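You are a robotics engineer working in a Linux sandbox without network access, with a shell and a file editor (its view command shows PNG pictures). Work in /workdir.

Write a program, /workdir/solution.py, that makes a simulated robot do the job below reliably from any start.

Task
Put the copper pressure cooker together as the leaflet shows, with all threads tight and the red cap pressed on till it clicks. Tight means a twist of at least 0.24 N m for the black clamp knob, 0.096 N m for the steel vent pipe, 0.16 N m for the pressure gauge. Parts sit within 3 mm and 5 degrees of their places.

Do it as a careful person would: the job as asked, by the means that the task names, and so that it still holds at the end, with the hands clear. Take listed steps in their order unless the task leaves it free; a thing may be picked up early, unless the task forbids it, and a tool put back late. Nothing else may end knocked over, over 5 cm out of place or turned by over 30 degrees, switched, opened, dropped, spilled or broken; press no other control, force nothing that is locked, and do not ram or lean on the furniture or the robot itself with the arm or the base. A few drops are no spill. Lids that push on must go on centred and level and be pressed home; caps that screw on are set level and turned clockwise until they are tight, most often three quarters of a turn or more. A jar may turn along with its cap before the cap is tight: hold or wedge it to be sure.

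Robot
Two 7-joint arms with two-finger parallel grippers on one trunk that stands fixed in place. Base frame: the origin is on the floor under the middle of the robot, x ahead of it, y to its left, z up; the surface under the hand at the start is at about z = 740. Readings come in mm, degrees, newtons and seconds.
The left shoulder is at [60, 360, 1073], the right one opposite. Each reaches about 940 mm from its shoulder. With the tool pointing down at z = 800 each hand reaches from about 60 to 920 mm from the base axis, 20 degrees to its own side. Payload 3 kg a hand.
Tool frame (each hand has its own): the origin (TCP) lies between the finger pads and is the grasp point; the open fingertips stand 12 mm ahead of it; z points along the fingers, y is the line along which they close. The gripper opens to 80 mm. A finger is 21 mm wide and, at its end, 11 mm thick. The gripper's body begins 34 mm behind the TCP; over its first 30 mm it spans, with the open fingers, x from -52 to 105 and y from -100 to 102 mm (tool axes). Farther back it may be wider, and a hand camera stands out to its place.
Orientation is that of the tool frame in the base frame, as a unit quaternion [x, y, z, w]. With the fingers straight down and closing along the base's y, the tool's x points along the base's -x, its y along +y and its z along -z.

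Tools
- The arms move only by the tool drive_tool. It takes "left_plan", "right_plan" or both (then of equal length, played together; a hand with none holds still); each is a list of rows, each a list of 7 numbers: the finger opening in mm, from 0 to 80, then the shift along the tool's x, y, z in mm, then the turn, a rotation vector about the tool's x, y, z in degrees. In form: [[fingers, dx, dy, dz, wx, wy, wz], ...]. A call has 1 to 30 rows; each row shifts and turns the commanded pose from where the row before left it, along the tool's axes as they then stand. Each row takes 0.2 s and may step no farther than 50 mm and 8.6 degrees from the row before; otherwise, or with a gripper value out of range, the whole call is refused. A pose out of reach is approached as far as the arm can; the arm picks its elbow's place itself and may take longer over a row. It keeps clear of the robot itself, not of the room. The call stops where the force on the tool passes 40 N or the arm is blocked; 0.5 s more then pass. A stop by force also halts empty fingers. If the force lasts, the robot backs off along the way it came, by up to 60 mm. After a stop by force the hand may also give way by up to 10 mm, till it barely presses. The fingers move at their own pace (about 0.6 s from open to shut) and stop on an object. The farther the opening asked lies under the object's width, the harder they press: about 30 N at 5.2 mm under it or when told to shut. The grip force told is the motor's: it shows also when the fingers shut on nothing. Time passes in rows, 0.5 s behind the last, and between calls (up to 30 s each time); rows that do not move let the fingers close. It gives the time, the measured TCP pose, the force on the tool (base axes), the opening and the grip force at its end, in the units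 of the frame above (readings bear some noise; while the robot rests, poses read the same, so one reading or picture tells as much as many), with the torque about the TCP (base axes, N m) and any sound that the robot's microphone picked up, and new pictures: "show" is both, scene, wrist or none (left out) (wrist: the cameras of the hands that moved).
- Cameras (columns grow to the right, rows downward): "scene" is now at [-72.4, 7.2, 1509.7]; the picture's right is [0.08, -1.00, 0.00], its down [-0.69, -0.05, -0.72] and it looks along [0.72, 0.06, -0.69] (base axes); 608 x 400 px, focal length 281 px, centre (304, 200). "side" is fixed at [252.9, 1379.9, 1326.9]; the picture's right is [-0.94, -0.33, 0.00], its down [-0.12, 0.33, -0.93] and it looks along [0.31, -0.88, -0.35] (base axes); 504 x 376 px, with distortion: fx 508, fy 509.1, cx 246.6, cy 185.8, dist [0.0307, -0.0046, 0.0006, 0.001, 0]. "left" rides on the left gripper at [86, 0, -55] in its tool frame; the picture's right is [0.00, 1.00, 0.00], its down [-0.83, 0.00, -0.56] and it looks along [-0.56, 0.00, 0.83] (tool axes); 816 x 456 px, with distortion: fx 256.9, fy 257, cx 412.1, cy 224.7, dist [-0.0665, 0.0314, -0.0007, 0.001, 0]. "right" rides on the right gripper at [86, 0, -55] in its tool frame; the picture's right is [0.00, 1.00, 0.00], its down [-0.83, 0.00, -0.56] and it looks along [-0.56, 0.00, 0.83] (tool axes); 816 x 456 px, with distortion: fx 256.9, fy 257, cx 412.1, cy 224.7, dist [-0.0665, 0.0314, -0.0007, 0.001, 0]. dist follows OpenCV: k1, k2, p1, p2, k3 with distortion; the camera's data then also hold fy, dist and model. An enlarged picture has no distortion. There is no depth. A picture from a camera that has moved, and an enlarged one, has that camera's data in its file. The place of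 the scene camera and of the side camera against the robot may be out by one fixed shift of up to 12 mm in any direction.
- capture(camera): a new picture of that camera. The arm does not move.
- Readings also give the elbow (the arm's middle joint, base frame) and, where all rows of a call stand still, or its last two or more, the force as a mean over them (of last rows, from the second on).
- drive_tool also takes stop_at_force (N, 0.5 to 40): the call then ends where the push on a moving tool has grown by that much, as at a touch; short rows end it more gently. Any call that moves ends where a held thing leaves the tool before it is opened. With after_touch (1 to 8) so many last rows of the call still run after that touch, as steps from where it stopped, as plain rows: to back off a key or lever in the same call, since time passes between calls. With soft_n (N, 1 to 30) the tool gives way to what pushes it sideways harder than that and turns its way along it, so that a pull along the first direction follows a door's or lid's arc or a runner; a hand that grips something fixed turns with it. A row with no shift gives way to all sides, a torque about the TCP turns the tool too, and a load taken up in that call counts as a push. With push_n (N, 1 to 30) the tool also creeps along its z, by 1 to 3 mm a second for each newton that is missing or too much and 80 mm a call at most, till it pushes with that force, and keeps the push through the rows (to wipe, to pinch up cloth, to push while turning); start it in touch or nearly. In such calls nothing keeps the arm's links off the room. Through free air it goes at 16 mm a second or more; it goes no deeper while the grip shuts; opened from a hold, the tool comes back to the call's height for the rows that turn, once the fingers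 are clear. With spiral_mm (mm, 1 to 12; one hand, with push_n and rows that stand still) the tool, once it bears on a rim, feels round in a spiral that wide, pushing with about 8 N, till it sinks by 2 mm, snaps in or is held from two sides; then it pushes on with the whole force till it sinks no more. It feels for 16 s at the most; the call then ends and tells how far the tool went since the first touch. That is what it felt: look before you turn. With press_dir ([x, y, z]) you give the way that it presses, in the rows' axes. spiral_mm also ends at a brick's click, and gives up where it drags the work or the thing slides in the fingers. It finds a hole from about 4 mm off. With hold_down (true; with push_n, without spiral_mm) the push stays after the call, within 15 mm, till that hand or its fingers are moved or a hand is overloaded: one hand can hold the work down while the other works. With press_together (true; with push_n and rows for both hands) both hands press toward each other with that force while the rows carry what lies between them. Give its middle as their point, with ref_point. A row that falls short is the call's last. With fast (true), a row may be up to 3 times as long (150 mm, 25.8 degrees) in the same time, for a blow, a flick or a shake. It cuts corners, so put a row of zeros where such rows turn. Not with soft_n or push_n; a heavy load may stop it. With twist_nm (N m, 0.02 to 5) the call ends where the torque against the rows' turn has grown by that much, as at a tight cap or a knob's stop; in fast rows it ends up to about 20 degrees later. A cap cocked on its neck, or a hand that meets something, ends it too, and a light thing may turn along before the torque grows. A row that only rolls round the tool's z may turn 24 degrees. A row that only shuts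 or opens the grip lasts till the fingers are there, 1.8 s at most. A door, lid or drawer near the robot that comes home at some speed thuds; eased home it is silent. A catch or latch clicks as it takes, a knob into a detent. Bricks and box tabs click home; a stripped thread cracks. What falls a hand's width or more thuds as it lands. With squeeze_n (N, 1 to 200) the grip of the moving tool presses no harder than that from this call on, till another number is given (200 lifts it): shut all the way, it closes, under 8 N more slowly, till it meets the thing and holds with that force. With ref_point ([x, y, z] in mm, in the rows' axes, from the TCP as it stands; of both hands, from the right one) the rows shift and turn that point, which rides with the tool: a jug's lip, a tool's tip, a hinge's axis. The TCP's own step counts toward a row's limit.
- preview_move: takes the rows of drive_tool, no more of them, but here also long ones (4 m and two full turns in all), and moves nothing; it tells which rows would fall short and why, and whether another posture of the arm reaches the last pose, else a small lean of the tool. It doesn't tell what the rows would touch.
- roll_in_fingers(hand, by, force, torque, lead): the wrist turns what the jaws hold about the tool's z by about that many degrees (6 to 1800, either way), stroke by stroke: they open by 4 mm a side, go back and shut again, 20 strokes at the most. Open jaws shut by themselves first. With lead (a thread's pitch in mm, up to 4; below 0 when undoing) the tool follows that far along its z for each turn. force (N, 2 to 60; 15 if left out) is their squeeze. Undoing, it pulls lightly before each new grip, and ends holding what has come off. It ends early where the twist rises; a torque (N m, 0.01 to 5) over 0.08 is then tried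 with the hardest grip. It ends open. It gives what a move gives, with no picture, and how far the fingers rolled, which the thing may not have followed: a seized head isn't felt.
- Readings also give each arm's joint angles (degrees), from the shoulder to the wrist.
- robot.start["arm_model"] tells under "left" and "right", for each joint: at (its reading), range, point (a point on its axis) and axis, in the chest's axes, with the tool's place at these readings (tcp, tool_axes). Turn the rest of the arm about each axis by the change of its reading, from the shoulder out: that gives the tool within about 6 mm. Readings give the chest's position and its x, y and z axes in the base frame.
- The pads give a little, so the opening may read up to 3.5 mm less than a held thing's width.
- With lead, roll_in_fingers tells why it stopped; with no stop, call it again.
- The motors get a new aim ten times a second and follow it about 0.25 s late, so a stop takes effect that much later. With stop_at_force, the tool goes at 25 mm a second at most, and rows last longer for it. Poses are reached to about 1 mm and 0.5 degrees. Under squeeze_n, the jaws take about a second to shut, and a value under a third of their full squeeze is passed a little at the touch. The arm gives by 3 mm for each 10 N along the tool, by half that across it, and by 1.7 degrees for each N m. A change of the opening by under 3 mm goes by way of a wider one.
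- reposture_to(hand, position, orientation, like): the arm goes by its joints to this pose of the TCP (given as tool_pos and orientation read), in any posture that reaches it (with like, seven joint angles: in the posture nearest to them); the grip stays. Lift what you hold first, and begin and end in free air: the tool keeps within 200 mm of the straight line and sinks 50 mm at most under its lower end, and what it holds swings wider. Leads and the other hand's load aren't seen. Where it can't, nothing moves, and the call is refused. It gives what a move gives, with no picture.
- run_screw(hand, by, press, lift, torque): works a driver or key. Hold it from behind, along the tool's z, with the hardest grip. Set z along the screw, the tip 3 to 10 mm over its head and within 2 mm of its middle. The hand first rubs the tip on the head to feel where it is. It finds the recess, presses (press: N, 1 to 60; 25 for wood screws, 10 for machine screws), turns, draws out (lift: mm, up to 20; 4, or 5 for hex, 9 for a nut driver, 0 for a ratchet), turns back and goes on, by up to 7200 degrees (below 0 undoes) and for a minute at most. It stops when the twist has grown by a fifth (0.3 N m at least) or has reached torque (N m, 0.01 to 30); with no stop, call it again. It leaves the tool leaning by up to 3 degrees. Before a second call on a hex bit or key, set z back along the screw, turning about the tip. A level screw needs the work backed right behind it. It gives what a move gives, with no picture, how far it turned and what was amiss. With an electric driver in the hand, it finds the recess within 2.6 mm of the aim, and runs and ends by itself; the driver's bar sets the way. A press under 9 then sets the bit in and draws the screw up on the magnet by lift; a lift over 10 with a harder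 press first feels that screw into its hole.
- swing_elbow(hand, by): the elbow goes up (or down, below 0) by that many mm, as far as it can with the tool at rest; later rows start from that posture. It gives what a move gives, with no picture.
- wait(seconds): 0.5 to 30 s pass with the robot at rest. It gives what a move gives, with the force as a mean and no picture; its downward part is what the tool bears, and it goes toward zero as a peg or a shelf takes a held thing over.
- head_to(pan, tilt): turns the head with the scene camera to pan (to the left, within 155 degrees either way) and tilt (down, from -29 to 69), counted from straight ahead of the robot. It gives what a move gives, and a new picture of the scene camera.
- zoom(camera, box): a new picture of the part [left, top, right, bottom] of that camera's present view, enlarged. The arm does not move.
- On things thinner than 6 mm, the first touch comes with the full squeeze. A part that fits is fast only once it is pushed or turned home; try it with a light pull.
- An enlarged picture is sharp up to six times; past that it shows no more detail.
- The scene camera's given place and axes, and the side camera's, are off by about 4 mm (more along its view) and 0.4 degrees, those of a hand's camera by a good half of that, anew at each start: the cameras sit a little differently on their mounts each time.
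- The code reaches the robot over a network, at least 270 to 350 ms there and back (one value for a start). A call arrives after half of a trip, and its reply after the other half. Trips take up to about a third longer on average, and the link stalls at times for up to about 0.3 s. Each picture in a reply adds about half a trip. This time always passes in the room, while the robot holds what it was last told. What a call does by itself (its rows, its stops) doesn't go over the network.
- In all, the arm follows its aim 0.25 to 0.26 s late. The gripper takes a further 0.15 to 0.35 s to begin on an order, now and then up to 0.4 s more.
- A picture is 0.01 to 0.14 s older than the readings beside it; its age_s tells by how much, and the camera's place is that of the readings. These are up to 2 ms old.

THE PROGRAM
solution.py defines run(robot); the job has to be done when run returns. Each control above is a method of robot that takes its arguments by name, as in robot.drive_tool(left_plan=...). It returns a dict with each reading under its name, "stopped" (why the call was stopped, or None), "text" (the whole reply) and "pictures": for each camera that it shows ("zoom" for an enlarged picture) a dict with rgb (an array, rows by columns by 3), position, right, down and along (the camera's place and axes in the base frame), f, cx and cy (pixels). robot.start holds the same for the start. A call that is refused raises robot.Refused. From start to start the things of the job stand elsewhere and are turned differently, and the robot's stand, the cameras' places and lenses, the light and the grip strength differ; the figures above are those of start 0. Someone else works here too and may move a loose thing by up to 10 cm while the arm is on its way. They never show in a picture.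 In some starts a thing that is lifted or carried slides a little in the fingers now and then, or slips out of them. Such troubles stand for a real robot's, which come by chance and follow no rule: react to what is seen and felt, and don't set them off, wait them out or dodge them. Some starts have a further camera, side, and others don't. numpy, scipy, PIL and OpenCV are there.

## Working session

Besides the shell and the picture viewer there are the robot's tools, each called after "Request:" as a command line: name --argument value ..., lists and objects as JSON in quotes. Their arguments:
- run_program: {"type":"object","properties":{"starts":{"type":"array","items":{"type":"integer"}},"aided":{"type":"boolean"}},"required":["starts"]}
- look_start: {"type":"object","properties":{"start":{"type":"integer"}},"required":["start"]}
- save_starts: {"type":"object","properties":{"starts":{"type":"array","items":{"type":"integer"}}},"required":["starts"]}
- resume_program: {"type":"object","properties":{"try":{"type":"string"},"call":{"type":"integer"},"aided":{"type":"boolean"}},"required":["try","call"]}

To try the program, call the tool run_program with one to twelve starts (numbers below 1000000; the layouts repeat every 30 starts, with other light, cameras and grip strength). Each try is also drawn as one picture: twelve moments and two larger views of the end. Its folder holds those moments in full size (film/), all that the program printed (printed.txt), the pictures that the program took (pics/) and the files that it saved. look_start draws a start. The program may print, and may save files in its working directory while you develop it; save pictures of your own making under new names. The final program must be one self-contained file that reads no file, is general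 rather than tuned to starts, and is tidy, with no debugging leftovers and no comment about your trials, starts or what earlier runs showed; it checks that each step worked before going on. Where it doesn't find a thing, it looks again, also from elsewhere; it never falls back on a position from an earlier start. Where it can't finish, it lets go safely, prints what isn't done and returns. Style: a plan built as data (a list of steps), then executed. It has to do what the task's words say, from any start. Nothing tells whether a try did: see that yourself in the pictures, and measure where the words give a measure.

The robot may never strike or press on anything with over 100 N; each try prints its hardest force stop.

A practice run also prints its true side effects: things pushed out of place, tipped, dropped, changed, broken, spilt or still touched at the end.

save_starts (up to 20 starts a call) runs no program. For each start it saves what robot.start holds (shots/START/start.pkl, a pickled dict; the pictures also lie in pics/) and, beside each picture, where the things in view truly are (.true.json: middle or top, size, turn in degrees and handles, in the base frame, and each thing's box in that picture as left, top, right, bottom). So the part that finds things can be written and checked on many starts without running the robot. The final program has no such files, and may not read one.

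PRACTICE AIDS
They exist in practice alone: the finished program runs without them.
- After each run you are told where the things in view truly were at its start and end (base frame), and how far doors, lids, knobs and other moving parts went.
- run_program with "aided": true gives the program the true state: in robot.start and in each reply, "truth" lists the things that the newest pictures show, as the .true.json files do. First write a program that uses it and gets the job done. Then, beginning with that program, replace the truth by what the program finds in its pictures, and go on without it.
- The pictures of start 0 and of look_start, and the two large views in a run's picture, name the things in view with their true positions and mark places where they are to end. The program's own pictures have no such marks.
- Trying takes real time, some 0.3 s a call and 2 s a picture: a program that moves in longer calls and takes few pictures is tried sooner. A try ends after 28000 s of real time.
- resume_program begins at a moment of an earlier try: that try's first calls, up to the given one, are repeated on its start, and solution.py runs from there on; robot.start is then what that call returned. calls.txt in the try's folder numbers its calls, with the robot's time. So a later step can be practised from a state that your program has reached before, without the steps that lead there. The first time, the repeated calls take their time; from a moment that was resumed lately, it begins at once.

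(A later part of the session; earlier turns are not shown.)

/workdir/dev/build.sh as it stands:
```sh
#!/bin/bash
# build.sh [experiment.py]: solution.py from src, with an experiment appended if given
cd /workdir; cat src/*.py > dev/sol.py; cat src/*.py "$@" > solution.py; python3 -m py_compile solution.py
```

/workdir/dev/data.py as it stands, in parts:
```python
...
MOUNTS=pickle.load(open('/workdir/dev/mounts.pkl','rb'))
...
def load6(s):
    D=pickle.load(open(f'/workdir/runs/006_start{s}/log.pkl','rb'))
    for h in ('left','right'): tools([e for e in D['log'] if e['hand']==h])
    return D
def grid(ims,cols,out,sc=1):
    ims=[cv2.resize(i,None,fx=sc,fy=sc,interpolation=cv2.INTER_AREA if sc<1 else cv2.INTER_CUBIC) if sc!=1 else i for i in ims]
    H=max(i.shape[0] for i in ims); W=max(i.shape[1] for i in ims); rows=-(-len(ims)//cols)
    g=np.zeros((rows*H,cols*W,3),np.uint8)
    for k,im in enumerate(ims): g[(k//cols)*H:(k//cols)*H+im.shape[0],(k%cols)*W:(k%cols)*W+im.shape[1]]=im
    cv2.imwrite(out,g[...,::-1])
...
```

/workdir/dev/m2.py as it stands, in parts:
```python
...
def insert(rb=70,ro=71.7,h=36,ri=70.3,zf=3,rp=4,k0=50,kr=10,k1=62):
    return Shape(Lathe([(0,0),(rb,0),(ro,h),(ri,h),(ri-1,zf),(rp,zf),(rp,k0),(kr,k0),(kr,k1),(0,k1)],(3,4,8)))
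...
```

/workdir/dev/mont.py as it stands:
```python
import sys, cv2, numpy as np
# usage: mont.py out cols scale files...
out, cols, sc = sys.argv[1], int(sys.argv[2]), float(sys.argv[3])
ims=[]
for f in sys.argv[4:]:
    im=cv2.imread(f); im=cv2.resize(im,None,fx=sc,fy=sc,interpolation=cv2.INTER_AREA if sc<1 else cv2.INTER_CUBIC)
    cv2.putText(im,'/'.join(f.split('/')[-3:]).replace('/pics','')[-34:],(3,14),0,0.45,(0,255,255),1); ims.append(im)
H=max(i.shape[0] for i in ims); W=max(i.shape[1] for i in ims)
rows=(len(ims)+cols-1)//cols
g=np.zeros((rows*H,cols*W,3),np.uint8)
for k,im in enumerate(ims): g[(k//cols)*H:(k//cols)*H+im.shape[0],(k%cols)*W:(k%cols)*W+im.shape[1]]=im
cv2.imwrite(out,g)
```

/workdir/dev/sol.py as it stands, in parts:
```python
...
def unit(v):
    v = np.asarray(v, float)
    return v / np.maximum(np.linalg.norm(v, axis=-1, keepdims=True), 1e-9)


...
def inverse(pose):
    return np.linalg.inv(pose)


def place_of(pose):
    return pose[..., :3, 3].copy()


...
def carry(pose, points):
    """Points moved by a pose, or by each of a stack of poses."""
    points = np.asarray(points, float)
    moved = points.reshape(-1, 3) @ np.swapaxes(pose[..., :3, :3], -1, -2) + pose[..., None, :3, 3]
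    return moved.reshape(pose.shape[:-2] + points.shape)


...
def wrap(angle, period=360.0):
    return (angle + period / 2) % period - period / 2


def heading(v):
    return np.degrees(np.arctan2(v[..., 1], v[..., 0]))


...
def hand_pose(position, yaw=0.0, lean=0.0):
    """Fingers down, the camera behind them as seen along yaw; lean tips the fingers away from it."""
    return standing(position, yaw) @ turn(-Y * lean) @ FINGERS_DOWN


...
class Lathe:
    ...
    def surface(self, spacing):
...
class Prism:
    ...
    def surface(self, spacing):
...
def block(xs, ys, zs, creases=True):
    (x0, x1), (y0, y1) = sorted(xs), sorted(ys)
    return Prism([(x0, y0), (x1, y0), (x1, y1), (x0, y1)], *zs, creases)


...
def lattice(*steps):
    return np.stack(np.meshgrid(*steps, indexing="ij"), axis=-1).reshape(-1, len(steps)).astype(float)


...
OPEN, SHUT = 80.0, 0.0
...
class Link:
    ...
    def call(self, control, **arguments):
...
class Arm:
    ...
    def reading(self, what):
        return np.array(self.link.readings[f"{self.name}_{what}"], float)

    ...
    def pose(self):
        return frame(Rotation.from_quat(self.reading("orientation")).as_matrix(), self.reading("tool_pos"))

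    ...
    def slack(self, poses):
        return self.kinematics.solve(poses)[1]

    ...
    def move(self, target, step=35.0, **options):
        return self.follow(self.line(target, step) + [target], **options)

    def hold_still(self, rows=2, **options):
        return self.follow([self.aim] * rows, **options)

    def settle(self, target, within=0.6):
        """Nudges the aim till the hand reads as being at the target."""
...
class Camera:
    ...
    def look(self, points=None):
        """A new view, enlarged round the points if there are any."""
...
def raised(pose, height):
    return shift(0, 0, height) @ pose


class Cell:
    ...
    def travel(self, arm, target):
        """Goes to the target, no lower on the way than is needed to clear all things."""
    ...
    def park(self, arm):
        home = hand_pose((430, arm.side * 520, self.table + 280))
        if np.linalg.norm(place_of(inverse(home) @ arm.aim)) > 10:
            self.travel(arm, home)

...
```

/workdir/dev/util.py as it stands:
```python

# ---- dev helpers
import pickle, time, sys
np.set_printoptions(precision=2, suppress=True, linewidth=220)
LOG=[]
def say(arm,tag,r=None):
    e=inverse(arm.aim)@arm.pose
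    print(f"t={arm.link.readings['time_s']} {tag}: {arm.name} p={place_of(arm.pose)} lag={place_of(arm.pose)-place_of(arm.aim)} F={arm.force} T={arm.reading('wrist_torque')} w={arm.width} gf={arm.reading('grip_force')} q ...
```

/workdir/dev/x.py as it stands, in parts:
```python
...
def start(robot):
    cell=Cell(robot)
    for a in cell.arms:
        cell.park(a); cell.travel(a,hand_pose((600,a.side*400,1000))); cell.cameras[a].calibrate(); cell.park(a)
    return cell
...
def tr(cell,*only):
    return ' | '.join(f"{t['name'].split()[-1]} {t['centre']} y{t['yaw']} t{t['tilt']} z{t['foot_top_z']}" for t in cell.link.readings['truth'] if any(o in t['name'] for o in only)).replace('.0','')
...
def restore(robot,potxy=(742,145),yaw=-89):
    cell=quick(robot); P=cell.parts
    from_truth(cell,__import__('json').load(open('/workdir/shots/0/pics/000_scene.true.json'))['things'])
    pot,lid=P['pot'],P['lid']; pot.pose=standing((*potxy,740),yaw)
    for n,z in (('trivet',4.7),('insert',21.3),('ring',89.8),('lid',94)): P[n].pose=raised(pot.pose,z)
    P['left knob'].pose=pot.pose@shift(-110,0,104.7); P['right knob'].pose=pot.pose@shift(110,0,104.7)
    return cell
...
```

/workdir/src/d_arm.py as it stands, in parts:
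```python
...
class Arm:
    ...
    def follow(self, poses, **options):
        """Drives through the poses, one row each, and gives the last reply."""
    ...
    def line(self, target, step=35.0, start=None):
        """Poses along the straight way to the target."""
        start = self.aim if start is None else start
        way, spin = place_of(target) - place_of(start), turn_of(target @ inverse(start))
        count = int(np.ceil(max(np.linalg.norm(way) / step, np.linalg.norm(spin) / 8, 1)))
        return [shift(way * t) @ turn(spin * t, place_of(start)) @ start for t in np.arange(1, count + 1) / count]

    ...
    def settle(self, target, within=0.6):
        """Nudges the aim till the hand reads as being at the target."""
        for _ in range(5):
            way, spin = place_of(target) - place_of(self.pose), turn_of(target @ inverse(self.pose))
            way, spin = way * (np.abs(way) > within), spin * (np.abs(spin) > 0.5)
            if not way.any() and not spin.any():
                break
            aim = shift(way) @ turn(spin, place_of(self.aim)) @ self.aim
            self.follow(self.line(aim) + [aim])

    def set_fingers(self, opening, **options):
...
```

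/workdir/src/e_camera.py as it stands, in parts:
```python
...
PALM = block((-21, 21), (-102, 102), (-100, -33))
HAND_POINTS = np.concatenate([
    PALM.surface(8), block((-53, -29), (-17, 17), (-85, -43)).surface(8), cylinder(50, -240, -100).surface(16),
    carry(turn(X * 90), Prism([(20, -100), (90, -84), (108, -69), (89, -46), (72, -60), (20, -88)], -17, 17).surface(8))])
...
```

```bash
cd /workdir && head -6 runs/018_start0/printed.txt | cut -c1-500; sed -n 343,365p runs/018_start0/calls.txt | tr '\n' ';'; ls runs/018_start0; python3 dev/mont.py v/m.png 1 0.8 runs/018_start0/d001_pick.jpg
```

```text
vent pipe option 0.4773844572367853 left [-0.   0.  14.7] tilt [  0. 180.] yaw 180.0 (np.int64(3), np.int64(2), np.float64(0.0))
  fit vent pipe high [596.78 198.1  747.87] tilt [-0.04 -0.03] yaw -61.0 0.7
  fit vent pipe low [596.72 198.2  748.17] tilt [0.04 0.01] yaw -61.0 0.73
t=856.6 down: left p=[607.9 198.9 789.5] lag=[0. 0. 0.] F=[ 0.2 -0.5  1. ] T=[0.01 0.05 0.  ] w=28.7 gf=0.0 q=[  8.  30.   7. 126. -15.  17. -31.] extra=['stops so far: 2, the hardest at 55 N', "stopped in row 3 (left hand): the force on the tool changed by as much as was asked; the commanded pose now lies on the row's line, as far along as the tool got"]
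t=858.5 shut: left p=[608.1 198.8 793.1] lag=[0. 0. 0.] F=[-1.1 -0.4  0.8] T=[-0.04  0.03  0.07] w=0.0 gf=23.5 q=[  7.  30.   8. 125. -14.  20. -33.] extra=['stops so far: 7, the hardest at 55 N', 'stopped in row 3 (left hand): the held thing left the tool; the commanded pose is now the measured one']
t=862.0 lifted: left p=[607.3 199.  822.8] lag=[-0.38  0.07 -0.16] F=[ 0.2 -0.6 -0.6] T=[0.02 0.01 0.02] w=0.0 gf=22.8 q=[  6.  26.  10. 126. -13.  23. -34.] extra=['stops so far: 7, the hardest at 55 N']
343 830.6 s drive_tool;344 832.1 s drive_tool;345 832.5 s zoom;346 833.8 s zoom;347 834.4 s zoom;348 835.9 s drive_tool;349 839.6 s drive_tool;350 840.0 s zoom;351 841.9 s drive_tool;352 842.2 s zoom;353 844.0 s drive_tool;354 845.2 s drive_tool;355 846.4 s drive_tool;356 847.6 s drive_tool;357 848.9 s drive_tool;358 850.3 s drive_tool;359 851.5 s drive_tool;360 852.8 s drive_tool;361 854.0 s drive_tool;362 855.3 s drive_tool;363 856.6 s drive_tool;364 858.5 s drive_tool;365 860.3 s drive_tool;calls.txt
d001_pick.jpg
d002_held.jpg
d003_heldover.jpg
d004_mate.jpg
film
film.png
pics
printed.txt
solution.py
```

View /workdir/v/m.png

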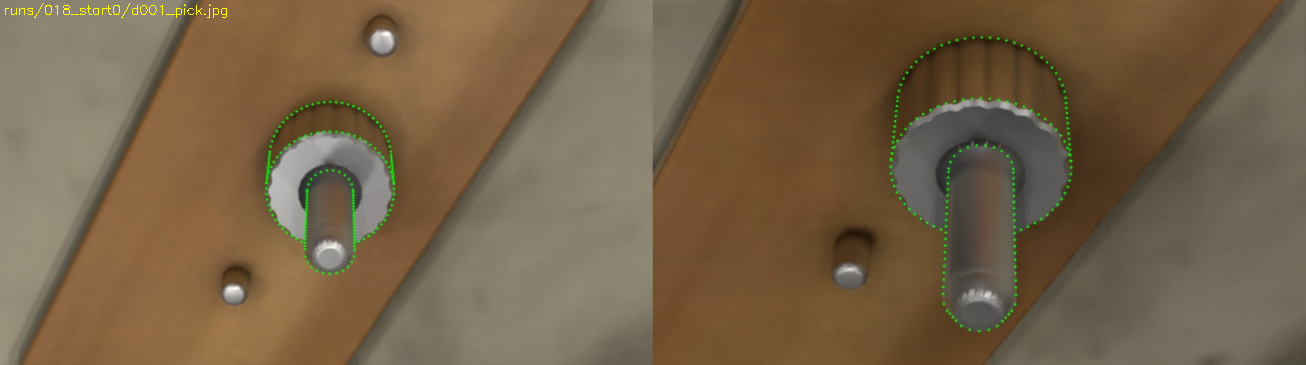

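```bash
cd /workdir && ls runs/018_start0/film; python3 - <<'EOF'
import cv2,glob,pickle,numpy as np
f=sorted(glob.glob('/workdir/runs/018_start0/film/*'))
ims=[cv2.imread(x) for x in f[4:8]]; print(ims[0].shape)
g=np.hstack([cv2.resize(i[60:260,130:400],None,fx=2,fy=2,interpolation=cv2.INTER_CUBIC) for i in ims[:3]]); cv2.imwrite('/workdir/v/m.png',g)
s=pickle.load(open('/workdir/shots/0/start.pkl','rb')); print(s['arm_model']['left']['range'])
EOF
```

```text
00_828s.png
01_828s.png
02_828s.png
03_874s.png
04_874s.png
05_874s.png
06_874s.png
07_874s.png
08_874s.png
09_913s.png
10_913s.png
11_913s.png
(400, 640, 3)
[[-164.0, 164.0], [-99.0, 99.0], [-164.0, 164.0], [6.0, 174.0], [-164.0, 164.0], [-33.0, 179.0], [-209.0, 119.0]]
```

View /workdir/v/m.png

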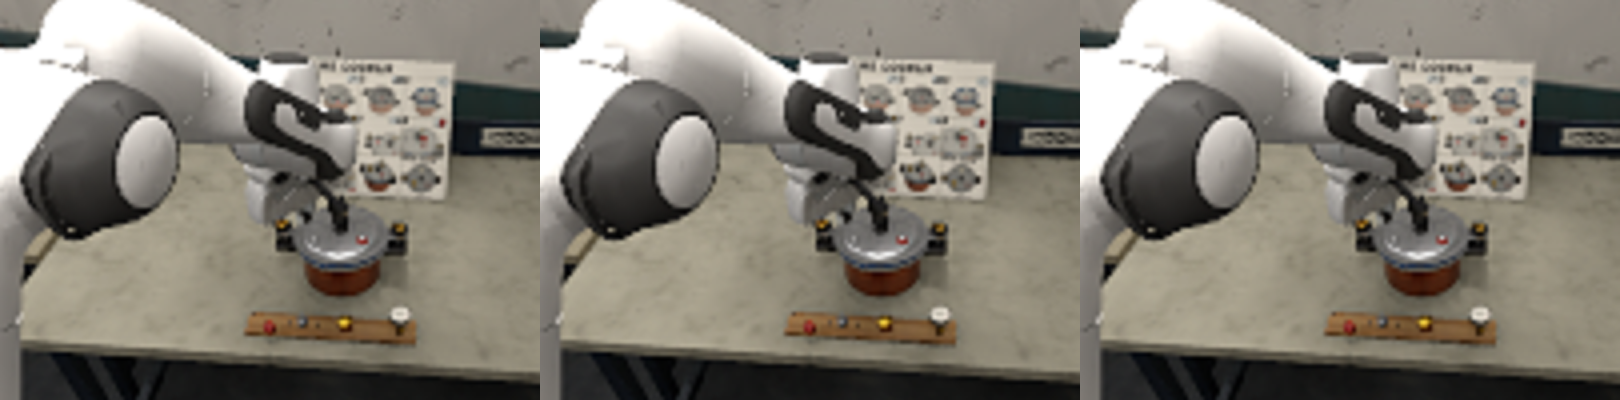

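```bash
cd /workdir && cat > dev/e14.py <<'EOF'
def probe(cell,a,T,depth,tag):
    cell.travel(a,T); a.settle(T); F0=a.force; T0=a.reading('wrist_torque')
    r=a.move(raised(a.aim,-depth),2,stop_at_force=5); z=a.pose[2,3]
    if r['stopped']:
        a.hold_still(4,push_n=12); F=a.force; Tq=a.reading('wrist_torque')*1000; R=a.pose[:3,:3]
        f=R.T@F; t=R.T@Tq; p=np.cross(f,t)/(f@f); u=unit(f)
        print(tag,'touch at',place_of(a.pose),'z',z,'f tool',f,'line pt',p,'at z=-45',p+u*(-45-p[2])/u[2],'world',carry(a.pose,p+u*(-45-p[2])/u[2]),tr(cell,'pot'))
    else: print(tag,'free to',z)
    a.move(T,10)
def run(robot):
    cell=restore(robot,(744,144),-88.5); P=cell.parts; a=cell.arms[0]; a.opening=OPEN; a.move(raised(a.aim,60)); cell.link.call('capture',camera='scene'); print(tr(cell,'pot'))
    a.opening=29
    T=hand_pose((596.7,198.2,803),-61); probe(cell,a,T,38,'same')
    b=cell.arms[1]; a.move(raised(T,-12),4,stop_at_force=5)
    cell.travel(b,hand_pose((600,-150,900),80,45)); pic=cell.cameras[b].look(carry(a.pose,lattice((-110,110),(-110,110),(-120,20)))); cv2.imwrite('side1.png',pic.rgb[...,::-1])
    print(place_of(a.pose))
    cell.park(b); a.move(T,10)
EOF
dev/build.sh dev/util.py dev/x.py dev/e14.py
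```

```text
(no output)
```

Request:
resume_program --try "016_start0" --call 343 --aided true

```text
start 0: the program ran to its end; ended at 860 s after 16 calls; force stops 1, the hardest at 44 N; side effects: cooker lid is still touched; picture: runs/019_start0/film.png
truly, at the start (base frame, mm): copper cooker pot middle [740.0, 146.0, 800.0], turned -90.0 degrees; cross trivet middle [851.0, 349.0, 748.0], turned -47.0 degrees; steel steamer insert middle [883.0, -63.0, 771.0], turned -103.0 degrees; blue sealing ring middle [752.0, 483.0, 745.0], turned -65.0 degrees; steel cooker lid middle [701.0, -266.0, 764.0], turned 127.0 degrees; brass valve weight middle [594.0, 119.0, 761.0], turned -87.0 degrees; black clamp knob middle [584.0, 366.0, 749.0], turned -5.0 degrees; black clamp knob middle [732.0, 499.0, 749.0], turned 54.0 degrees; steel vent pipe middle [597.0, 198.0, 764.0], turned -106.0 degrees; red safety cap middle [576.0, 255.0, 756.0], turned 15.0 degrees; pressure gauge middle [593.0, 21.0, 771.0], turned -90.0 degrees
truly, at the end (base frame, mm): copper cooker pot middle [745.0, 146.0, 800.0], turned -84.0 degrees; blue sealing ring middle [745.0, 146.0, 836.0], turned -90.0 degrees; steel cooker lid middle [745.0, 146.0, 859.0], turned -84.0 degrees; brass valve weight middle [594.0, 119.0, 761.0], turned -87.0 degrees; black clamp knob middle [734.0, 255.0, 855.0], turned -113.0 degrees; black clamp knob middle [755.0, 36.0, 854.0], turned 80.0 degrees; steel vent pipe middle [597.0, 198.0, 764.0], turned -106.0 degrees; red safety cap middle [576.0, 255.0, 756.0], turned 15.0 degrees; pressure gauge middle [593.0, 21.0, 771.0], turned -90.0 degrees
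pot [744, 143, 800] y-88 t0 z[740, 860]
same touch at [600.2 196.8 806.3] z 809.0 f tool [  2.09  -0.76 -10.51] line pt [-40.86  77.25 -13.72] at z=-45 [-34.64  74.98 -45.  ] world [679.76 203.76 855.98] pot [745, 146, 800] y-84 t0 z[740, 860]
[599.3 197.7 808.2]
```

View /workdir/runs/019_start0/side1.png

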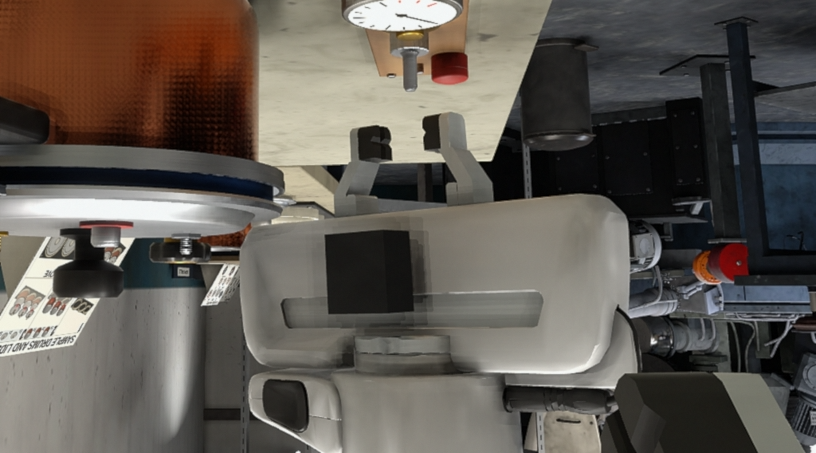

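```bash
cd /workdir && cat > dev/e14.py <<'EOF'
def run(robot):
    cell=restore(robot,(744,143),-88); P=cell.parts; a=cell.arms[0]; a.opening=10; a.move(raised(a.aim,60)); cell.link.call('capture',camera='scene'); print(tr(cell,'pot','knob'))
    top=np.array([740,253,863.7])
    for x,y in ((60,60),(60,-60),(-50,60),(-50,-60),(48,95),(-45,95),(-45,-95),(90,45),(60,0),(-62,0),(0,118),(0,-118),(-75,0),(128,0)):
        yaw=wrap(-90-heading(np.array([-x,y])))
        if yaw>120: yaw-=360
        T=hand_pose((0,0,0),yaw); T[:3,3]=top-carry(T,(x,y,-22))
        if a.slack(T)[0]<3: print(x,y,'no reach'); continue
        cell.travel(a,raised(T,20)); a.move(T,10,stop_at_force=5); a.settle(T)
        r=a.move(raised(a.aim,-50),2,stop_at_force=4)
        print((x,y),round(yaw),'touch' if r['stopped'] else 'free',carry(inverse(a.pose),top),end=' ')
        if r['stopped']:
            a.hold_still(3,push_n=6); R=a.pose[:3,:3]; f=R.T@a.force; t=R.T@a.reading('wrist_torque')*1000; p=np.cross(f,t)/(f@f); u=unit(f); print('f',f,'pt',p+u*(-45-p[2])/u[2],end=' ')
        print(tr(cell,'pot'))
        a.move(raised(T,20),15)
        k=[t for t in cell.link.readings['truth'] if 'knob' in t['name'] and t['centre'][1]>200][0]; top[:2]=k['centre'][:2]
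EOF
dev/build.sh dev/util.py dev/x.py dev/e14.py
```

```text
(no output)
```

Request:
resume_program --try "016_start0" --call 343 --aided true

```text
start 0: the program ran to its end; ended at 1014 s after 79 calls; force stops 0; side effects: none; picture: runs/020_start0/film.png
truly, at the start (base frame, mm): copper cooker pot middle [740.0, 146.0, 800.0], turned -90.0 degrees; cross trivet middle [851.0, 349.0, 748.0], turned -47.0 degrees; steel steamer insert middle [883.0, -63.0, 771.0], turned -103.0 degrees; blue sealing ring middle [752.0, 483.0, 745.0], turned -65.0 degrees; steel cooker lid middle [701.0, -266.0, 764.0], turned 127.0 degrees; brass valve weight middle [594.0, 119.0, 761.0], turned -87.0 degrees; black clamp knob middle [584.0, 366.0, 749.0], turned -5.0 degrees; black clamp knob middle [732.0, 499.0, 749.0], turned 54.0 degrees; steel vent pipe middle [597.0, 198.0, 764.0], turned -106.0 degrees; red safety cap middle [576.0, 255.0, 756.0], turned 15.0 degrees; pressure gauge middle [593.0, 21.0, 771.0], turned -90.0 degrees
truly, at the end (base frame, mm): copper cooker pot middle [744.0, 142.0, 800.0], turned -87.0 degrees; blue sealing ring middle [744.0, 143.0, 836.0], turned -93.0 degrees; steel cooker lid middle [744.0, 142.0, 859.0], turned -87.0 degrees; brass valve weight middle [594.0, 119.0, 761.0], turned -87.0 degrees; black clamp knob middle [739.0, 252.0, 855.0], turned -117.0 degrees; black clamp knob middle [749.0, 33.0, 854.0], turned 77.0 degrees; steel vent pipe middle [597.0, 198.0, 764.0], turned -106.0 degrees; red safety cap middle [576.0, 255.0, 756.0], turned 15.0 degrees; pressure gauge middle [593.0, 21.0, 771.0], turned -90.0 degrees; leaflet middle [1104.0, 146.0, 873.0], turned -90.0 degrees
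pot [744, 143, 800] y-88 t0 z[740, 860] | knob [739, 253, 855] y-117 t0 z[845, 864] | knob [749, 33, 854] y77 t0 z[845, 864]
60 60 no reach
(60, -60) 45 touch [ 60.43 -59.17 -46.49] f [-1.6   0.3  -3.52] pt [ 45.92 -66.22 -45.  ] pot [744, 143, 800] y-88 t0 z[740, 860]
(-50, 60) -140 touch [-50.87  60.37 -42.74] f [ 0.74 -0.86 -4.52] pt [-34.9   48.35 -45.  ] pot [744, 143, 800] y-88 t0 z[740, 860]
(-50, -60) -40 touch [-49.48 -60.55 -33.35] f [ 2.33 -2.81 -5.7 ] pt [-32.95 -65.67 -45.  ] pot [744, 143, 800] y-88 t0 z[740, 860]
48 95 no reach
(-45, 95) -155 touch [-45.55  92.13 -33.2 ] f [-0.41  1.83 -4.99] pt [-28.75  93.28 -45.  ] pot [744, 143, 800] y-88 t0 z[740, 860]
(-45, -95) -25 touch [-45.66 -95.34 -33.  ] f [ 0.62 -1.97 -4.69] pt [-18.03 -94.45 -45.  ] pot [744, 143, 800] y-88 t0 z[740, 860]
90 45 no reach
(60, 0) 90 touch [ 61.82  -1.21 -59.49] f [ 1.13  0.98 -4.1 ] pt [ 84.19  -2.01 -45.  ] pot [744, 143, 800] y-88 t0 z[740, 860]
(-62, 0) -90 touch [-62.35   0.52 -44.35] f [-0.11 -3.77 -5.92] pt [-49.13 -10.41 -45.  ] pot [744, 143, 800] y-88 t0 z[740, 860]
(0, 118) -180 touch [ -0.2  116.43 -33.43] f [ 1.  -1.3 -0.9] pt [-20.99  44.38 -45.  ] pot [744, 143, 800] y-88 t0 z[740, 860]
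(0, -118) 0 touch [   0.82 -117.8   -47.3 ] f [ 0.2   1.36 -4.01] pt [  -0.6  -113.54  -45.  ] pot [744, 143, 800] y-88 t0 z[740, 860]
(-75, 0) -90 free [-75.1   -0.31 -72.41] pot [744, 142, 800] y-87 t0 z[740, 860]
(128, 0) 90 free [128.2   -0.5  -71.64] pot [744, 142, 800] y-87 t0 z[740, 860]
```

```bash
cd /workdir && python3 - <<'EOF'
import re
p='src/e_camera.py'; s=open(p).read()
s=s.replace("    PALM.surface(8), block((-53, -29)","    block((-36, 46), (-104, 104), (-100, -32.5)).surface(8), block((-53, -29)")
open(p,'w').write(s)
p='src/d_arm.py'; s=open(p).read()
s=s.replace("            self.follow(self.line(aim) + [aim])\n","            if self.follow(self.line(aim, 4) + [aim], stop_at_force=8)[\"stopped\"]:\n                break\n")
open(p,'w').write(s)
EOF
dev/build.sh dev/util.py dev/x.py dev/e13.py
```

```text
(no output)
```

Request:
resume_program --try "016_start0" --call 343 --aided true

```text
start 0: the program crashed; ended at 892 s after 35 calls; force stops 0; side effects: cooker vent is still touched; picture: runs/021_start0/film.png
truly, at the start (base frame, mm): copper cooker pot middle [740.0, 146.0, 800.0], turned -90.0 degrees; cross trivet middle [851.0, 349.0, 748.0], turned -47.0 degrees; steel steamer insert middle [883.0, -63.0, 771.0], turned -103.0 degrees; blue sealing ring middle [752.0, 483.0, 745.0], turned -65.0 degrees; steel cooker lid middle [701.0, -266.0, 764.0], turned 127.0 degrees; brass valve weight middle [594.0, 119.0, 761.0], turned -87.0 degrees; black clamp knob middle [584.0, 366.0, 749.0], turned -5.0 degrees; black clamp knob middle [732.0, 499.0, 749.0], turned 54.0 degrees; steel vent pipe middle [597.0, 198.0, 764.0], turned -106.0 degrees; red safety cap middle [576.0, 255.0, 756.0], turned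 15.0 degrees; pressure gauge middle [593.0, 21.0, 771.0], turned -90.0 degrees
truly, at the end (base frame, mm): copper cooker pot middle [744.0, 143.0, 800.0], turned -88.0 degrees; blue sealing ring middle [744.0, 144.0, 836.0], turned -93.0 degrees; steel cooker lid middle [744.0, 143.0, 859.0], turned -87.0 degrees; brass valve weight middle [594.0, 119.0, 761.0], turned -87.0 degrees; black clamp knob middle [739.0, 253.0, 855.0], turned -117.0 degrees; black clamp knob middle [748.0, 33.0, 854.0], turned 77.0 degrees; steel vent pipe middle [712.0, 185.0, 873.0], turned 127.0 degrees; red safety cap middle [576.0, 255.0, 756.0], turned 15.0 degrees; pressure gauge middle [593.0, 21.0, 771.0], turned -90.0 degrees; leaflet middle [1104.0, 146.0, 873.0], turned -90.0 degrees
[-0.   0.  14.7] tilt [  0. 180.] yaw 180.0 (np.int64(4), np.int64(2), np.float64(0.0))
  fit vent pipe high [596.7  198.15 747.89] tilt [-0.02  0.04] yaw -46.0 0.7
  fit vent pipe low [596.66 198.26 748.19] tilt [-0.03  0.02] yaw -46.0 0.71
t=851.0 down: left p=[596.7 197.9 762.5] lag=[ 0.09 -0.41 -0.53] F=[ 0.6  0.5 -0.2] T=[-0.01  0.01  0.  ] w=28.9 gf=0.0 q=[  8.  34.   8. 122. -10.  24. -22.] extra=[]
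t=853.0 shut: left p=[596.6 197.9 762.4] lag=[-0.01 -0.28 -0.42] F=[-0.5  0.5  0. ] T=[-0.02 -0.01  0.  ] w=18.3 gf=30.5 q=[  8.  34.   8. 123. -10.  24. -22.] extra=[]
t=856.6 lifted: left p=[596.7 198.7 792. ] lag=[ 0.04  0.23 -0.39] F=[-0.1  0.2  0.3] T=[ 0.   -0.01  0.04] w=18.3 gf=30.5 q=[  7.  30.   9. 124.  -9.  27. -23.] extra=[]
  held vent pipe  change [-0.8  -0.3   0.07] [-0.   -0.71  0.  ] 0.8 w 18.3
  held vent pipe over change [-0.33  0.01  0.18] [-0.03 -0.27  0.  ] 0.83 w 18.3
   lid [744.5  142.99 833.88] tilt [ 0.09 -0.  ] yaw -87.6 0.7353381514549255
  hover [0.59 0.37 5.  ]
  touch [ 0.59  0.97 -4.4 ] [ 1.3 -3.3 -0.2] ["stopped in row 11 (left hand): the force on the tool changed by as much as was asked; the commanded pose now lies on the row's line, as far along as the tool got"]
pot [744, 143, 800] y-88 t0 z[740, 860] | pipe [712, 185, 873] y-16 t0 z[857, 889]
  push5 [ 0.63  0.96 -4.4 ] [-1.8 -2.6  3.6] [] pot [744, 143, 800] y-88 t0 z[740, 860] | pipe [712, 185, 873] y-16 t0 z[857, 889]
  t=882.3 turned 216 tot 216 rel [-0.94 -0.08 -5.2 ] F [-5.7 -2.5  4.3] T -0.02 18.1 10.5 pot [744, 143, 800] y-88 t0 z[740, 860] | pipe [712, 185, 873] y128 t0 z[857, 889] []
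Traceback (most recent call last):
  File "solution.py", line 1165, in run
    run_down(cell,a,3600,w,rel,lead,N)
    ~~~~~~~~^^^^^^^^^^^^^^^^^^^^^^^^^^
  File "solution.py", line 1136, in run_down
    a.opening=SHUT; r=a.follow(P+[P[-1]],twist_nm=twist,squeeze_n=squeeze)
                      ~~~~~~~~^^^^^^^^^^^^^^^^^^^^^^^^^^^^^^^^^^^^^^^^^^^^
  File "solution.py", line 604, in follow
    reply = self.link.call("drive_tool", **{f"{self.name}_plan": rows}, **options)
  File "solution.py", line 544, in call
    raise Trouble(f"{control} was refused: {refusal}") from None
<run_path>.Trouble: drive_tool was refused: row 1 steps farther than a row can; nothing moved
```

```bash
cd /workdir; sed 's/ t0 / /g; s/stopped in row/SIR/; s/the commanded pose.*//; s/ z\[740, 860\]//; s/ q=.*//; s/\.  */ /g' runs/021_start0/printed.txt | grep -v 'shut:\|down:\|fit .* high' | cut -c1-230 | head -70
```

```text
vent pipe option 0.5523844572367848 left [-0 0 14.7] tilt [  0 180.] yaw 180.0 (np.int64(4), np.int64(2), np.float64(0.0))
  fit vent pipe low [596.66 198.26 748.19] tilt [-0.03  0.02] yaw -46.0 0.71
t=856.6 lifted: left p=[596.7 198.7 792 ] lag=[ 0.04  0.23 -0.39] F=[-0.1  0.2  0.3] T=[ 0 -0.01  0.04] w=18.3 gf=30.5
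  held vent pipe  change [-0.8  -0.3   0.07] [-0 -0.71  0 ] 0.8 w 18.3
  held vent pipe over change [-0.33  0.01  0.18] [-0.03 -0.27  0 ] 0.83 w 18.3
   lid [744.5  142.99 833.88] tilt [ 0.09 -0 ] yaw -87.6 0.7353381514549255
  hover [0.59 0.37 5 ]
  touch [ 0.59  0.97 -4.4 ] [ 1.3 -3.3 -0.2] ["SIR 11 (left hand): the force on the tool changed by as much as was asked; 
pot [744, 143, 800] y-88 | pipe [712, 185, 873] y-16 z[857, 889]
  push5 [ 0.63  0.96 -4.4 ] [-1.8 -2.6  3.6] [] pot [744, 143, 800] y-88 | pipe [712, 185, 873] y-16 z[857, 889]
  t=882.3 turned 216 tot 216 rel [-0.94 -0.08 -5.2 ] F [-5.7 -2.5  4.3] T -0.02 18.1 10.5 pot [744, 143, 800] y-88 | pipe [712, 185, 873] y128 z[857, 889] []
Traceback (most recent call last):
  File "solution.py", line 1165, in run
    run_down(cell,a,3600,w,rel,lead,N)
    ~~~~~~~~^^^^^^^^^^^^^^^^^^^^^^^^^^
  File "solution.py", line 1136, in run_down
    a.opening=SHUT; r=a.follow(P+[P[-1]],twist_nm=twist,squeeze_n=squeeze)
                      ~~~~~~~~^^^^^^^^^^^^^^^^^^^^^^^^^^^^^^^^^^^^^^^^^^^^
  File "solution.py", line 604, in follow
    reply = self.link.call("drive_tool", **{f"{self.name}_plan": rows}, **options)
  File "solution.py", line 544, in call
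    raise Trouble(f"{control} was refused: {refusal}") from None
<run_path>.Trouble: drive_tool was refused: row 1 steps farther than a row can; nothing moved
```

```bash
cd /workdir && python3 - <<'EOF'
p='dev/x.py'; s=open(p).read()
s=s.replace("r=a.follow(P+[P[-1]],twist_nm=twist,squeeze_n=squeeze)\n        got=wrap(heading(home","r=a.follow([home]+P+[P[-1]],twist_nm=twist,squeeze_n=squeeze)\n        got=wrap(heading(home")
open(p,'w').write(s)
EOF
dev/build.sh dev/util.py dev/x.py dev/e13.py
```

```text
(no output)
```

Request:
resume_program --try "016_start0" --call 343 --aided true

```text
start 0: the program ran to its end; ended at 1330 s after 246 calls; force stops 0; side effects: none; picture: runs/022_start0/film.png
truly, at the start (base frame, mm): copper cooker pot middle [740.0, 146.0, 800.0], turned -90.0 degrees; cross trivet middle [851.0, 349.0, 748.0], turned -47.0 degrees; steel steamer insert middle [883.0, -63.0, 771.0], turned -103.0 degrees; blue sealing ring middle [752.0, 483.0, 745.0], turned -65.0 degrees; steel cooker lid middle [701.0, -266.0, 764.0], turned 127.0 degrees; brass valve weight middle [594.0, 119.0, 761.0], turned -87.0 degrees; black clamp knob middle [584.0, 366.0, 749.0], turned -5.0 degrees; black clamp knob middle [732.0, 499.0, 749.0], turned 54.0 degrees; steel vent pipe middle [597.0, 198.0, 764.0], turned -106.0 degrees; red safety cap middle [576.0, 255.0, 756.0], turned 15.0 degrees; pressure gauge middle [593.0, 21.0, 771.0], turned -90.0 degrees
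truly, at the end (base frame, mm): copper cooker pot middle [744.0, 142.0, 800.0], turned -88.0 degrees; blue sealing ring middle [745.0, 143.0, 836.0], turned -94.0 degrees; steel cooker lid middle [745.0, 142.0, 859.0], turned -88.0 degrees; brass valve weight middle [712.0, 184.0, 884.0], turned -25.0 degrees; black clamp knob middle [741.0, 252.0, 855.0], turned -117.0 degrees; black clamp knob middle [748.0, 32.0, 854.0], turned 76.0 degrees; steel vent pipe middle [713.0, 185.0, 870.0], turned -16.0 degrees; red safety cap middle [716.0, 98.0, 863.0], turned 154.0 degrees; pressure gauge middle [798.0, 144.0, 877.0], turned 62.0 degrees; leaflet middle [1104.0, 146.0, 873.0], turned -90.0 degrees
 [745, 142, 800] y-88 t0 z[740, 860] | gauge [798, 144, 877] y62 t0 z[854, 900] []
  tw 0.16 turned 0.0 stop True T0 0.0 T1 0.02 later 0.02 F [ 0.3 -1.2  1.2] w 36.4 gf 30.2 pot [745, 142, 800] y-88 t0 z[740, 860] | gauge [798, 144, 877] y62 t0 z[854, 900] []
  tw 0.2 turned 0.0 stop True T0 0.01 T1 0.0 later 0.01 F [ 0.4 -0.4  1.1] w 36.6 gf 30.2 pot [745, 142, 800] y-88 t0 z[740, 860] | gauge [798, 144, 877] y62 t0 z[854, 900] []
  tw 0.25 turned 0.2 stop True T0 0.0 T1 0.08 later 0.05 F [ 0.2 -0.5  0.8] w 36.4 gf 29.7 pot [744, 142, 800] y-88 t0 z[740, 860] | gauge [798, 144, 877] y62 t0 z[854, 900] []
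  squeeze 8 T [0.14, 0.13, 0.07] later 0.06 F [-2.1 -0.6  0.3] w 36.7 gf 8.8 pot [744, 142, 800] y-88 t0 z[740, 860] | gauge [798, 144, 877] y62 t0 z[854, 900] []
  squeeze 15 T [0.27, 0.25, 0.15] later 0.14 F [ 0.9 -1.8 -0.1] w 36.7 gf 13.7 pot [744, 142, 800] y-88 t0 z[740, 860] | gauge [798, 144, 877] y62 t0 z[854, 900] []
weight option 0.29898053816799736 left [-0.   0.  17.7] tilt [  0. 180.] yaw 180.0 (np.int64(5), np.int64(2), np.float64(0.0))
  fit weight high [594.17 118.7  747.93] tilt [-0.09 -0.09] yaw -12.0 0.91
  fit weight low [594.08 118.71 748.  ] tilt [-0.11 -0.01] yaw -12.0 0.91
t=1302.0 down: left p=[594.3 119.  765.7] lag=[ 0.47 -0.31  0.05] F=[-0.7 -0.4 -0.3] T=[0.01 0.01 0.03] w=35.9 gf=0.1 q=[ 21.  36.   3. 118.  -4.  26.  15.] extra=[]
t=1303.9 shut: left p=[594.2 119.3 764.9] lag=[ 0.25 -0.01 -0.5 ] F=[0.2 0.5 0. ] T=[ 0.03  0.   -0.02] w=25.9 gf=30.1 q=[ 21.  36.   3. 118.  -4.  26.  15.] extra=[]
t=1307.4 lifted: left p=[593.3 119.  796.1] lag=[-0.29 -0.12  0.29] F=[ 0.2  0.1 -0.7] T=[-0.01  0.01 -0.02] w=25.9 gf=29.7 q=[ 21.  32.   3. 119.  -3.  29.  14.] extra=[]
  held weight  change [ 0.27  0.63 -0.93] [-0.2  -0.58  0.  ] 0.92 w 25.9
  held weight over change [ 0.17 -0.05 -0.07] [ 0.33  0.78 -0.  ] 0.84 w 25.9
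   lid [745.14 142.41 834.02] tilt [ 0.08 -0.01] yaw -86.1 0.6998916864395142
  hover [0.22 0.31 3.77]
  touch [  0.35   0.62 -13.73] [ 3.1  0.7 -0.4] ["stopped in row 21 (left hand): the force on the tool changed by as much as was asked; the commanded pose now lies on the row's line, as far along as the tool got"]
weight [712, 184, 884] y-25 t0 z[871, 897] | pipe [713, 185, 870] y-16 t0 z[854, 886]
  push5 [  0.36   0.49 -13.83] [-0.7  2.4  5.5] [] weight [712, 184, 884] y-25 t0 z[871, 897] | pipe [713, 185, 870] y-16 t0 z[854, 886]
weight [712, 184, 884] y-25 t0 z[871, 897] | pipe [713, 185, 870] y-16 t0 z[854, 886]
```

```bash
cd /workdir; cat > dev/pr.sh <<'EOF'
#!/bin/bash
sed 's/ t0 / /g; s/stopped in row/SIR/; s/the commanded pose.*//; s/ z\[740, 860\]//; s/ q=.*//; s/\.  */ /g; s/the force on the tool changed by as much as was asked/touch/; s/, 800\]/]/' /workdir/runs/$1*/printed.txt | grep -v 'shut:\|down:\|fit .* high\|lifted:' | cut -c1-${2:-220}
EOF
chmod +x dev/pr.sh; dev/pr.sh 022 | head -60
```

```text
vent pipe option 0.5523844572367848 left [-0 0 14.7] tilt [  0 180.] yaw 180.0 (np.int64(4), np.int64(2), np.float64(0.0))
  fit vent pipe low [596.73 198.27 748.1 ] tilt [-0.01  0.01] yaw -46.0 0.73
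  held vent pipe  change [-0.59  0.08  0.14] [-0.02 -0.67  0 ] 0.8 w 18.0
  held vent pipe over change [-0.35  0.03  0.2 ] [-0.07 -0.28  0 ] 0.85 w 18.0
   lid [744.63 142.79 833.95] tilt [ 0.09 -0.05] yaw -87.6 0.7317405939102173
  hover [-0.36 -0.2   4.37]
  touch [-0.36 -0.1  -4.83] [0.6 0 0 ] ["SIR 11 (left hand): touch; 
pot [744, 143] y-87 | pipe [712, 184, 873] y-15 z[857, 889]
  push5 [-0.32 -0.11 -4.83] [-1.9  0.3  2.9] [] pot [744, 143] y-87 | pipe [712, 184, 873] y-15 z[857, 889]
  t=879.4 turned 216 tot 216 rel [-1.15 -0.75 -5.43] F [-0.8  3.5  3.1] T -0.01 17.9 9.8 pot [744, 143] y-87 | pipe [712, 184, 873] y128 z[857, 889] []
  t=890.2 turned 216 tot 432 rel [-2.54 -2.2  -7.44] F [ 0.7 -2.5 -0.3] T -0.03 19.0 8.0 pot [743, 142] y-87 | pipe [711, 183, 872] y-90 z[856, 888] []
  t=900.8 turned 216 tot 649 rel [-3.4  -1.45 -6.53] F [-3.4 -0.8 -0.7] T 0.0 19.4 8.3 pot [744, 143] y-87 | pipe [711, 184, 872] y54 z[855, 888] []
  t=911.4 turned 216 tot 865 rel [-3.47 -1.41 -6.83] F [-4.2  4.2  0.7] T 0.01 18.3 4.4 pot [744, 143] y-87 | pipe [711, 184, 871] y-143 z[855, 887] []
  t=922.4 turned 216 tot 1081 rel [-3.01 -1.81 -6.74] F [-0.4  2.2  2.6] T -0.03 19.1 8.5 pot [744, 142] y-86 | pipe [711, 184, 870] y1 z[854, 886] []
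  t=931.0 turned 2 tot 1083 rel [-0.53 -1.31 -7.23] F [0.6 0.9 0.2] T 0.09 19.3 7.8 pot [745, 142] y-87 | pipe [712, 184, 870] y0 z[854, 886] ['SIR 3 (left hand): the torque grew by t']
  tw 0.06 turned 0.3 stop True T0 0.03 T1 -0.02 later -0.01 F [ 0.1 -0.1 -0.3] w 19.1 gf 30.1 pot [744, 143] y-87 | pipe [712, 184, 870] y0 z[854, 886] []
  tw 0.1 turned 0.5 stop True T0 0.0 T1 -0.02 later -0.03 F [ 0.6  0.4 -0.3] w 18.8 gf 30.1 pot [744, 143] y-87 | pipe [711, 184, 870] y0 z[854, 886] []
  tw 0.13 turned 2.4 stop True T0 -0.01 T1 0.02 later 0.03 F [ 1.3 -0.3 -0.8] w 18.5 gf 30.6 pot [744, 143] y-87 | pipe [712, 184, 870] y-3 z[854, 886] []
  tw 0.16 turned 4.7 stop True T0 -0.02 T1 -0.12 later -0.05 F [-0.6  0.6 -0.1] w 18.5 gf 30.1 pot [744, 143] y-87 | pipe [711, 184, 870] y-8 z[854, 886] []
  squeeze 10 T [0.05, 0.07, 0.04] later 0.06 F [-2 -1.1  0.2] w 19.5 gf 9.6 pot [744, 143] y-87 | pipe [711, 184, 870] y-8 z[854, 886] []
  squeeze 20 T [0.15, 0.14, 0.09] later 0.06 F [ 3.5  1.2 -0.8] w 18.8 gf 19.5 pot [744, 143] y-87 | pipe [711, 184, 870] y-8 z[854, 886] []
  squeeze 200 T [0.14, 0.29, 0.27] later 0.20 F [ 0.7 -0.6  0.4] w 18.6 gf 29.9 pot [744, 143] y-87 | pipe [712, 184, 870] y-14 z[854, 886] []
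cap option 0.49629556183549656 left [-0 0 15.2] tilt [  0 180.] yaw 180.0 (np.int64(17), np.int64(1), np.float64(0.0))
  fit cap low [576.01 254.75 747.86] tilt [-0.58  0.05] yaw -90.0 0.87
  held cap  change [ 0.64  0.12 -0.67] [-1.08  1.29  0.01] 0.92 w 19.3
  held cap over change [ 0.15 -0.07 -0.22] [ 0.48 -0.48 -0 ] 0.82 w 19.3
   lid [744.8  142.66 833.81] tilt [0.09 0.06] yaw -86.5 0.6450374722480774
  hover [ 0.38 -0.15  3.68]
  touch [ 0.28 -0.95 -0.52] [-1.1  0.3  0.1] ["SIR 7 (left hand): touch; 
pot [744, 143] y-87 | cap [718, 97, 868] y155 t1 z[860, 876]
  push5 [ 0.66 -0.76 -0.92] [-4.3  2.1  4.6] [] pot [744, 143] y-87 | cap [718, 97, 868] y155 t1 z[859, 876]
  push 10 [ 0.88 -1.05 -5.52] [-7.3  2.6  9.2] [] pot [745, 142] y-86 | cap [718, 97, 863] y155 t1 z[855, 871]
  push 15 [ 0.82 -1.36 -6.42] [-9.1  2.6 15.5] ['heard: snap'] pot [745, 142] y-86 | cap [718, 97, 862] y155 z[854, 870]
  push 20 [ 1.26 -1.68 -6.53] [-9.7  4.9 21.2] [] pot [745, 142] y-86 | cap [719, 96, 862] y156 z[854, 870]
  push 25 [ 1.66 -1.68 -8.23] [-12.5   4.4  24.1] [] pot [745, 142] y-86 | cap [719, 96, 862] y156 z[854, 870]
  push 30 [ 1.86 -1.68 -9.33] [-13.6   5.8  30 ] [] pot [745, 142] y-86 | cap [719, 96, 862] y157 z[854, 870]
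  pull [ 2.69 -1.79 -8.23] [-4.1  2 5.3] ['heard: pop', "SIR 2 (left hand): touch; 
gauge option 0.16124207529692086 left [-0 0 43.2] tilt [  0 180.] yaw 180.0 (np.int64(23), np.int64(2), np.float64(0.0))
  fit gauge low [593.16  20.89 748.45] tilt [0.19 0.01] yaw -105.0 0.79
  held gauge  change [-0.15  0.27 -0.06] [ 0.17 -0.16 -0 ] 0.8 w 36.7
  held gauge over change [-0.19  0.08  0.13] [-0.17 -0.04 -0 ] 0.75 w 36.7
   lid [746.23 141.8  834.05] tilt [0.01 0.15] yaw -85.8 0.7562170028686523
  hover [0.32 0.32 4.16]
  touch [-0.3   0.06 -3.64] [1.1 0.3 0.3] ["SIR 10 (left hand): touch; 
pot [745, 141] y-86 | gauge [799, 145, 882] y65 z[859, 905]
  push5 [-0.15  0.08 -3.73] [-2.4  2.9  3.4] [] pot [745, 141] y-86 | gauge [799, 145, 882] y65 z[859, 905]
  t=1144.1 turned 216 tot 216 rel [-0.61 -0.18 -4.83] F [-0.1  2.9  1.9] T 0.0 37.0 9.1 pot [745, 141] y-86 | gauge [799, 145, 881] y-151 z[858, 904] []
  t=1155.4 turned 216 tot 433 rel [-0.55 -0.87 -7.14] F [ 4.5 -0.9 -3 ] T -0.05 37.3 8.0 pot [745, 141] y-86 | gauge [798, 144, 880] y-8 z[857, 903] []
  t=1166.2 turned 216 tot 649 rel [-1.95 -0.89 -5.93] F [-2.9 -0.8  0.3] T -0.02 37.2 7.8 pot [745, 142] y-86 | gauge [799, 145, 879] y135 z[856, 902] []
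  t=1177.5 turned 217 tot 866 rel [-1.48 -0.75 -5.63] F [-3.5  0.6 -0.7] T -0.05 36.8 7.3 pot [745, 142] y-86 | gauge [799, 145, 878] y-82 z[855, 901] []
  t=1188.6 turned 216 tot 1082 rel [-0.23 -0.14 -5.94] F [-0.7  0.3  0.9] T -0.08 37.4 6.6 pot [745, 142] y-86 | gauge [799, 146, 877] y74 z[854, 900] []
  t=1200.2 turned 216 tot 1298 rel [-0.31 -1.9  -5.93] F [-0.6 -1 0.2] T -0.01 37.3 6.3 pot [745, 142] y-88 | gauge [799, 144, 877] y62 z[854, 900] ['SIR 11 (left hand): the torque grew by ']
  tw 0.1 turned -0.2 stop True T0 0.01 T1 0.07 later 0.07 F [-0.4 -0.2 -0.3] w 36.3 gf 29.7 pot [745, 142] y-88 | gauge [798, 144, 877] y62 z[854, 900] []
  tw 0.16 turned 0.0 stop True T0 0.0 T1 0.02 later 0.02 F [ 0.3 -1.2  1.2] w 36.4 gf 30.2 pot [745, 142] y-88 | gauge [798, 144, 877] y62 z[854, 900] []
  tw 0.2 turned 0.0 stop True T0 0.01 T1 0.0 later 0.01 F [ 0.4 -0.4  1.1] w 36.6 gf 30.2 pot [745, 142] y-88 | gauge [798, 144, 877] y62 z[854, 900] []
  tw 0.25 turned 0.2 stop True T0 0.0 T1 0.08 later 0.05 F [ 0.2 -0.5  0.8] w 36.4 gf 29.7 pot [744, 142] y-88 | gauge [798, 144, 877] y62 z[854, 900] []
  squeeze 8 T [0.14, 0.13, 0.07] later 0.06 F [-2.1 -0.6  0.3] w 36.7 gf 8.8 pot [744, 142] y-88 | gauge [798, 144, 877] y62 z[854, 900] []
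  squeeze 15 T [0.27, 0.25, 0.15] later 0.14 F [ 0.9 -1.8 -0.1] w 36.7 gf 13.7 pot [744, 142] y-88 | gauge [798, 144, 877] y62 z[854, 900] []
weight option 0.29898053816799736 left [-0 0 17.7] tilt [  0 180.] yaw 180.0 (np.int64(5), np.int64(2), np.float64(0.0))
  fit weight low [594.08 118.71 748 ] tilt [-0.11 -0.01] yaw -12.0 0.91
```

```bash
cd /workdir && dev/build.sh && python3 - <<'EOF'
import sys; sys.path.insert(0,'dev')
from data import *
D=load6(4); S=[e for e in D['log'] if e['tag']=='survey']
grid([S[i]['pic']['rgb'] for i in (0,2,4,6)],2,'v/m.png',0.9)
print(D['start'].keys(), list(MOUNTS)[:3])
EOF
```

```text
dict_keys(['stopped', 'text', 'time_s', 'left_tool_pos', 'left_orientation', 'left_ft_force', 'left_wrist_torque', 'left_grip_width', 'left_grip_force', 'left_joint angles', 'left_elbow', 'right_tool_pos', 'right_orientation', 'right_ft_force', 'right_wrist_torque', 'right_grip_width', 'right_grip_force', 'right_joint angles', 'right_elbow', 'chest position', 'chest axes', 'head pan, tilt', 'truth', 'pictures', 'arm_model']) [(0, 'left'), (0, 'right'), (1, 'left')]
```

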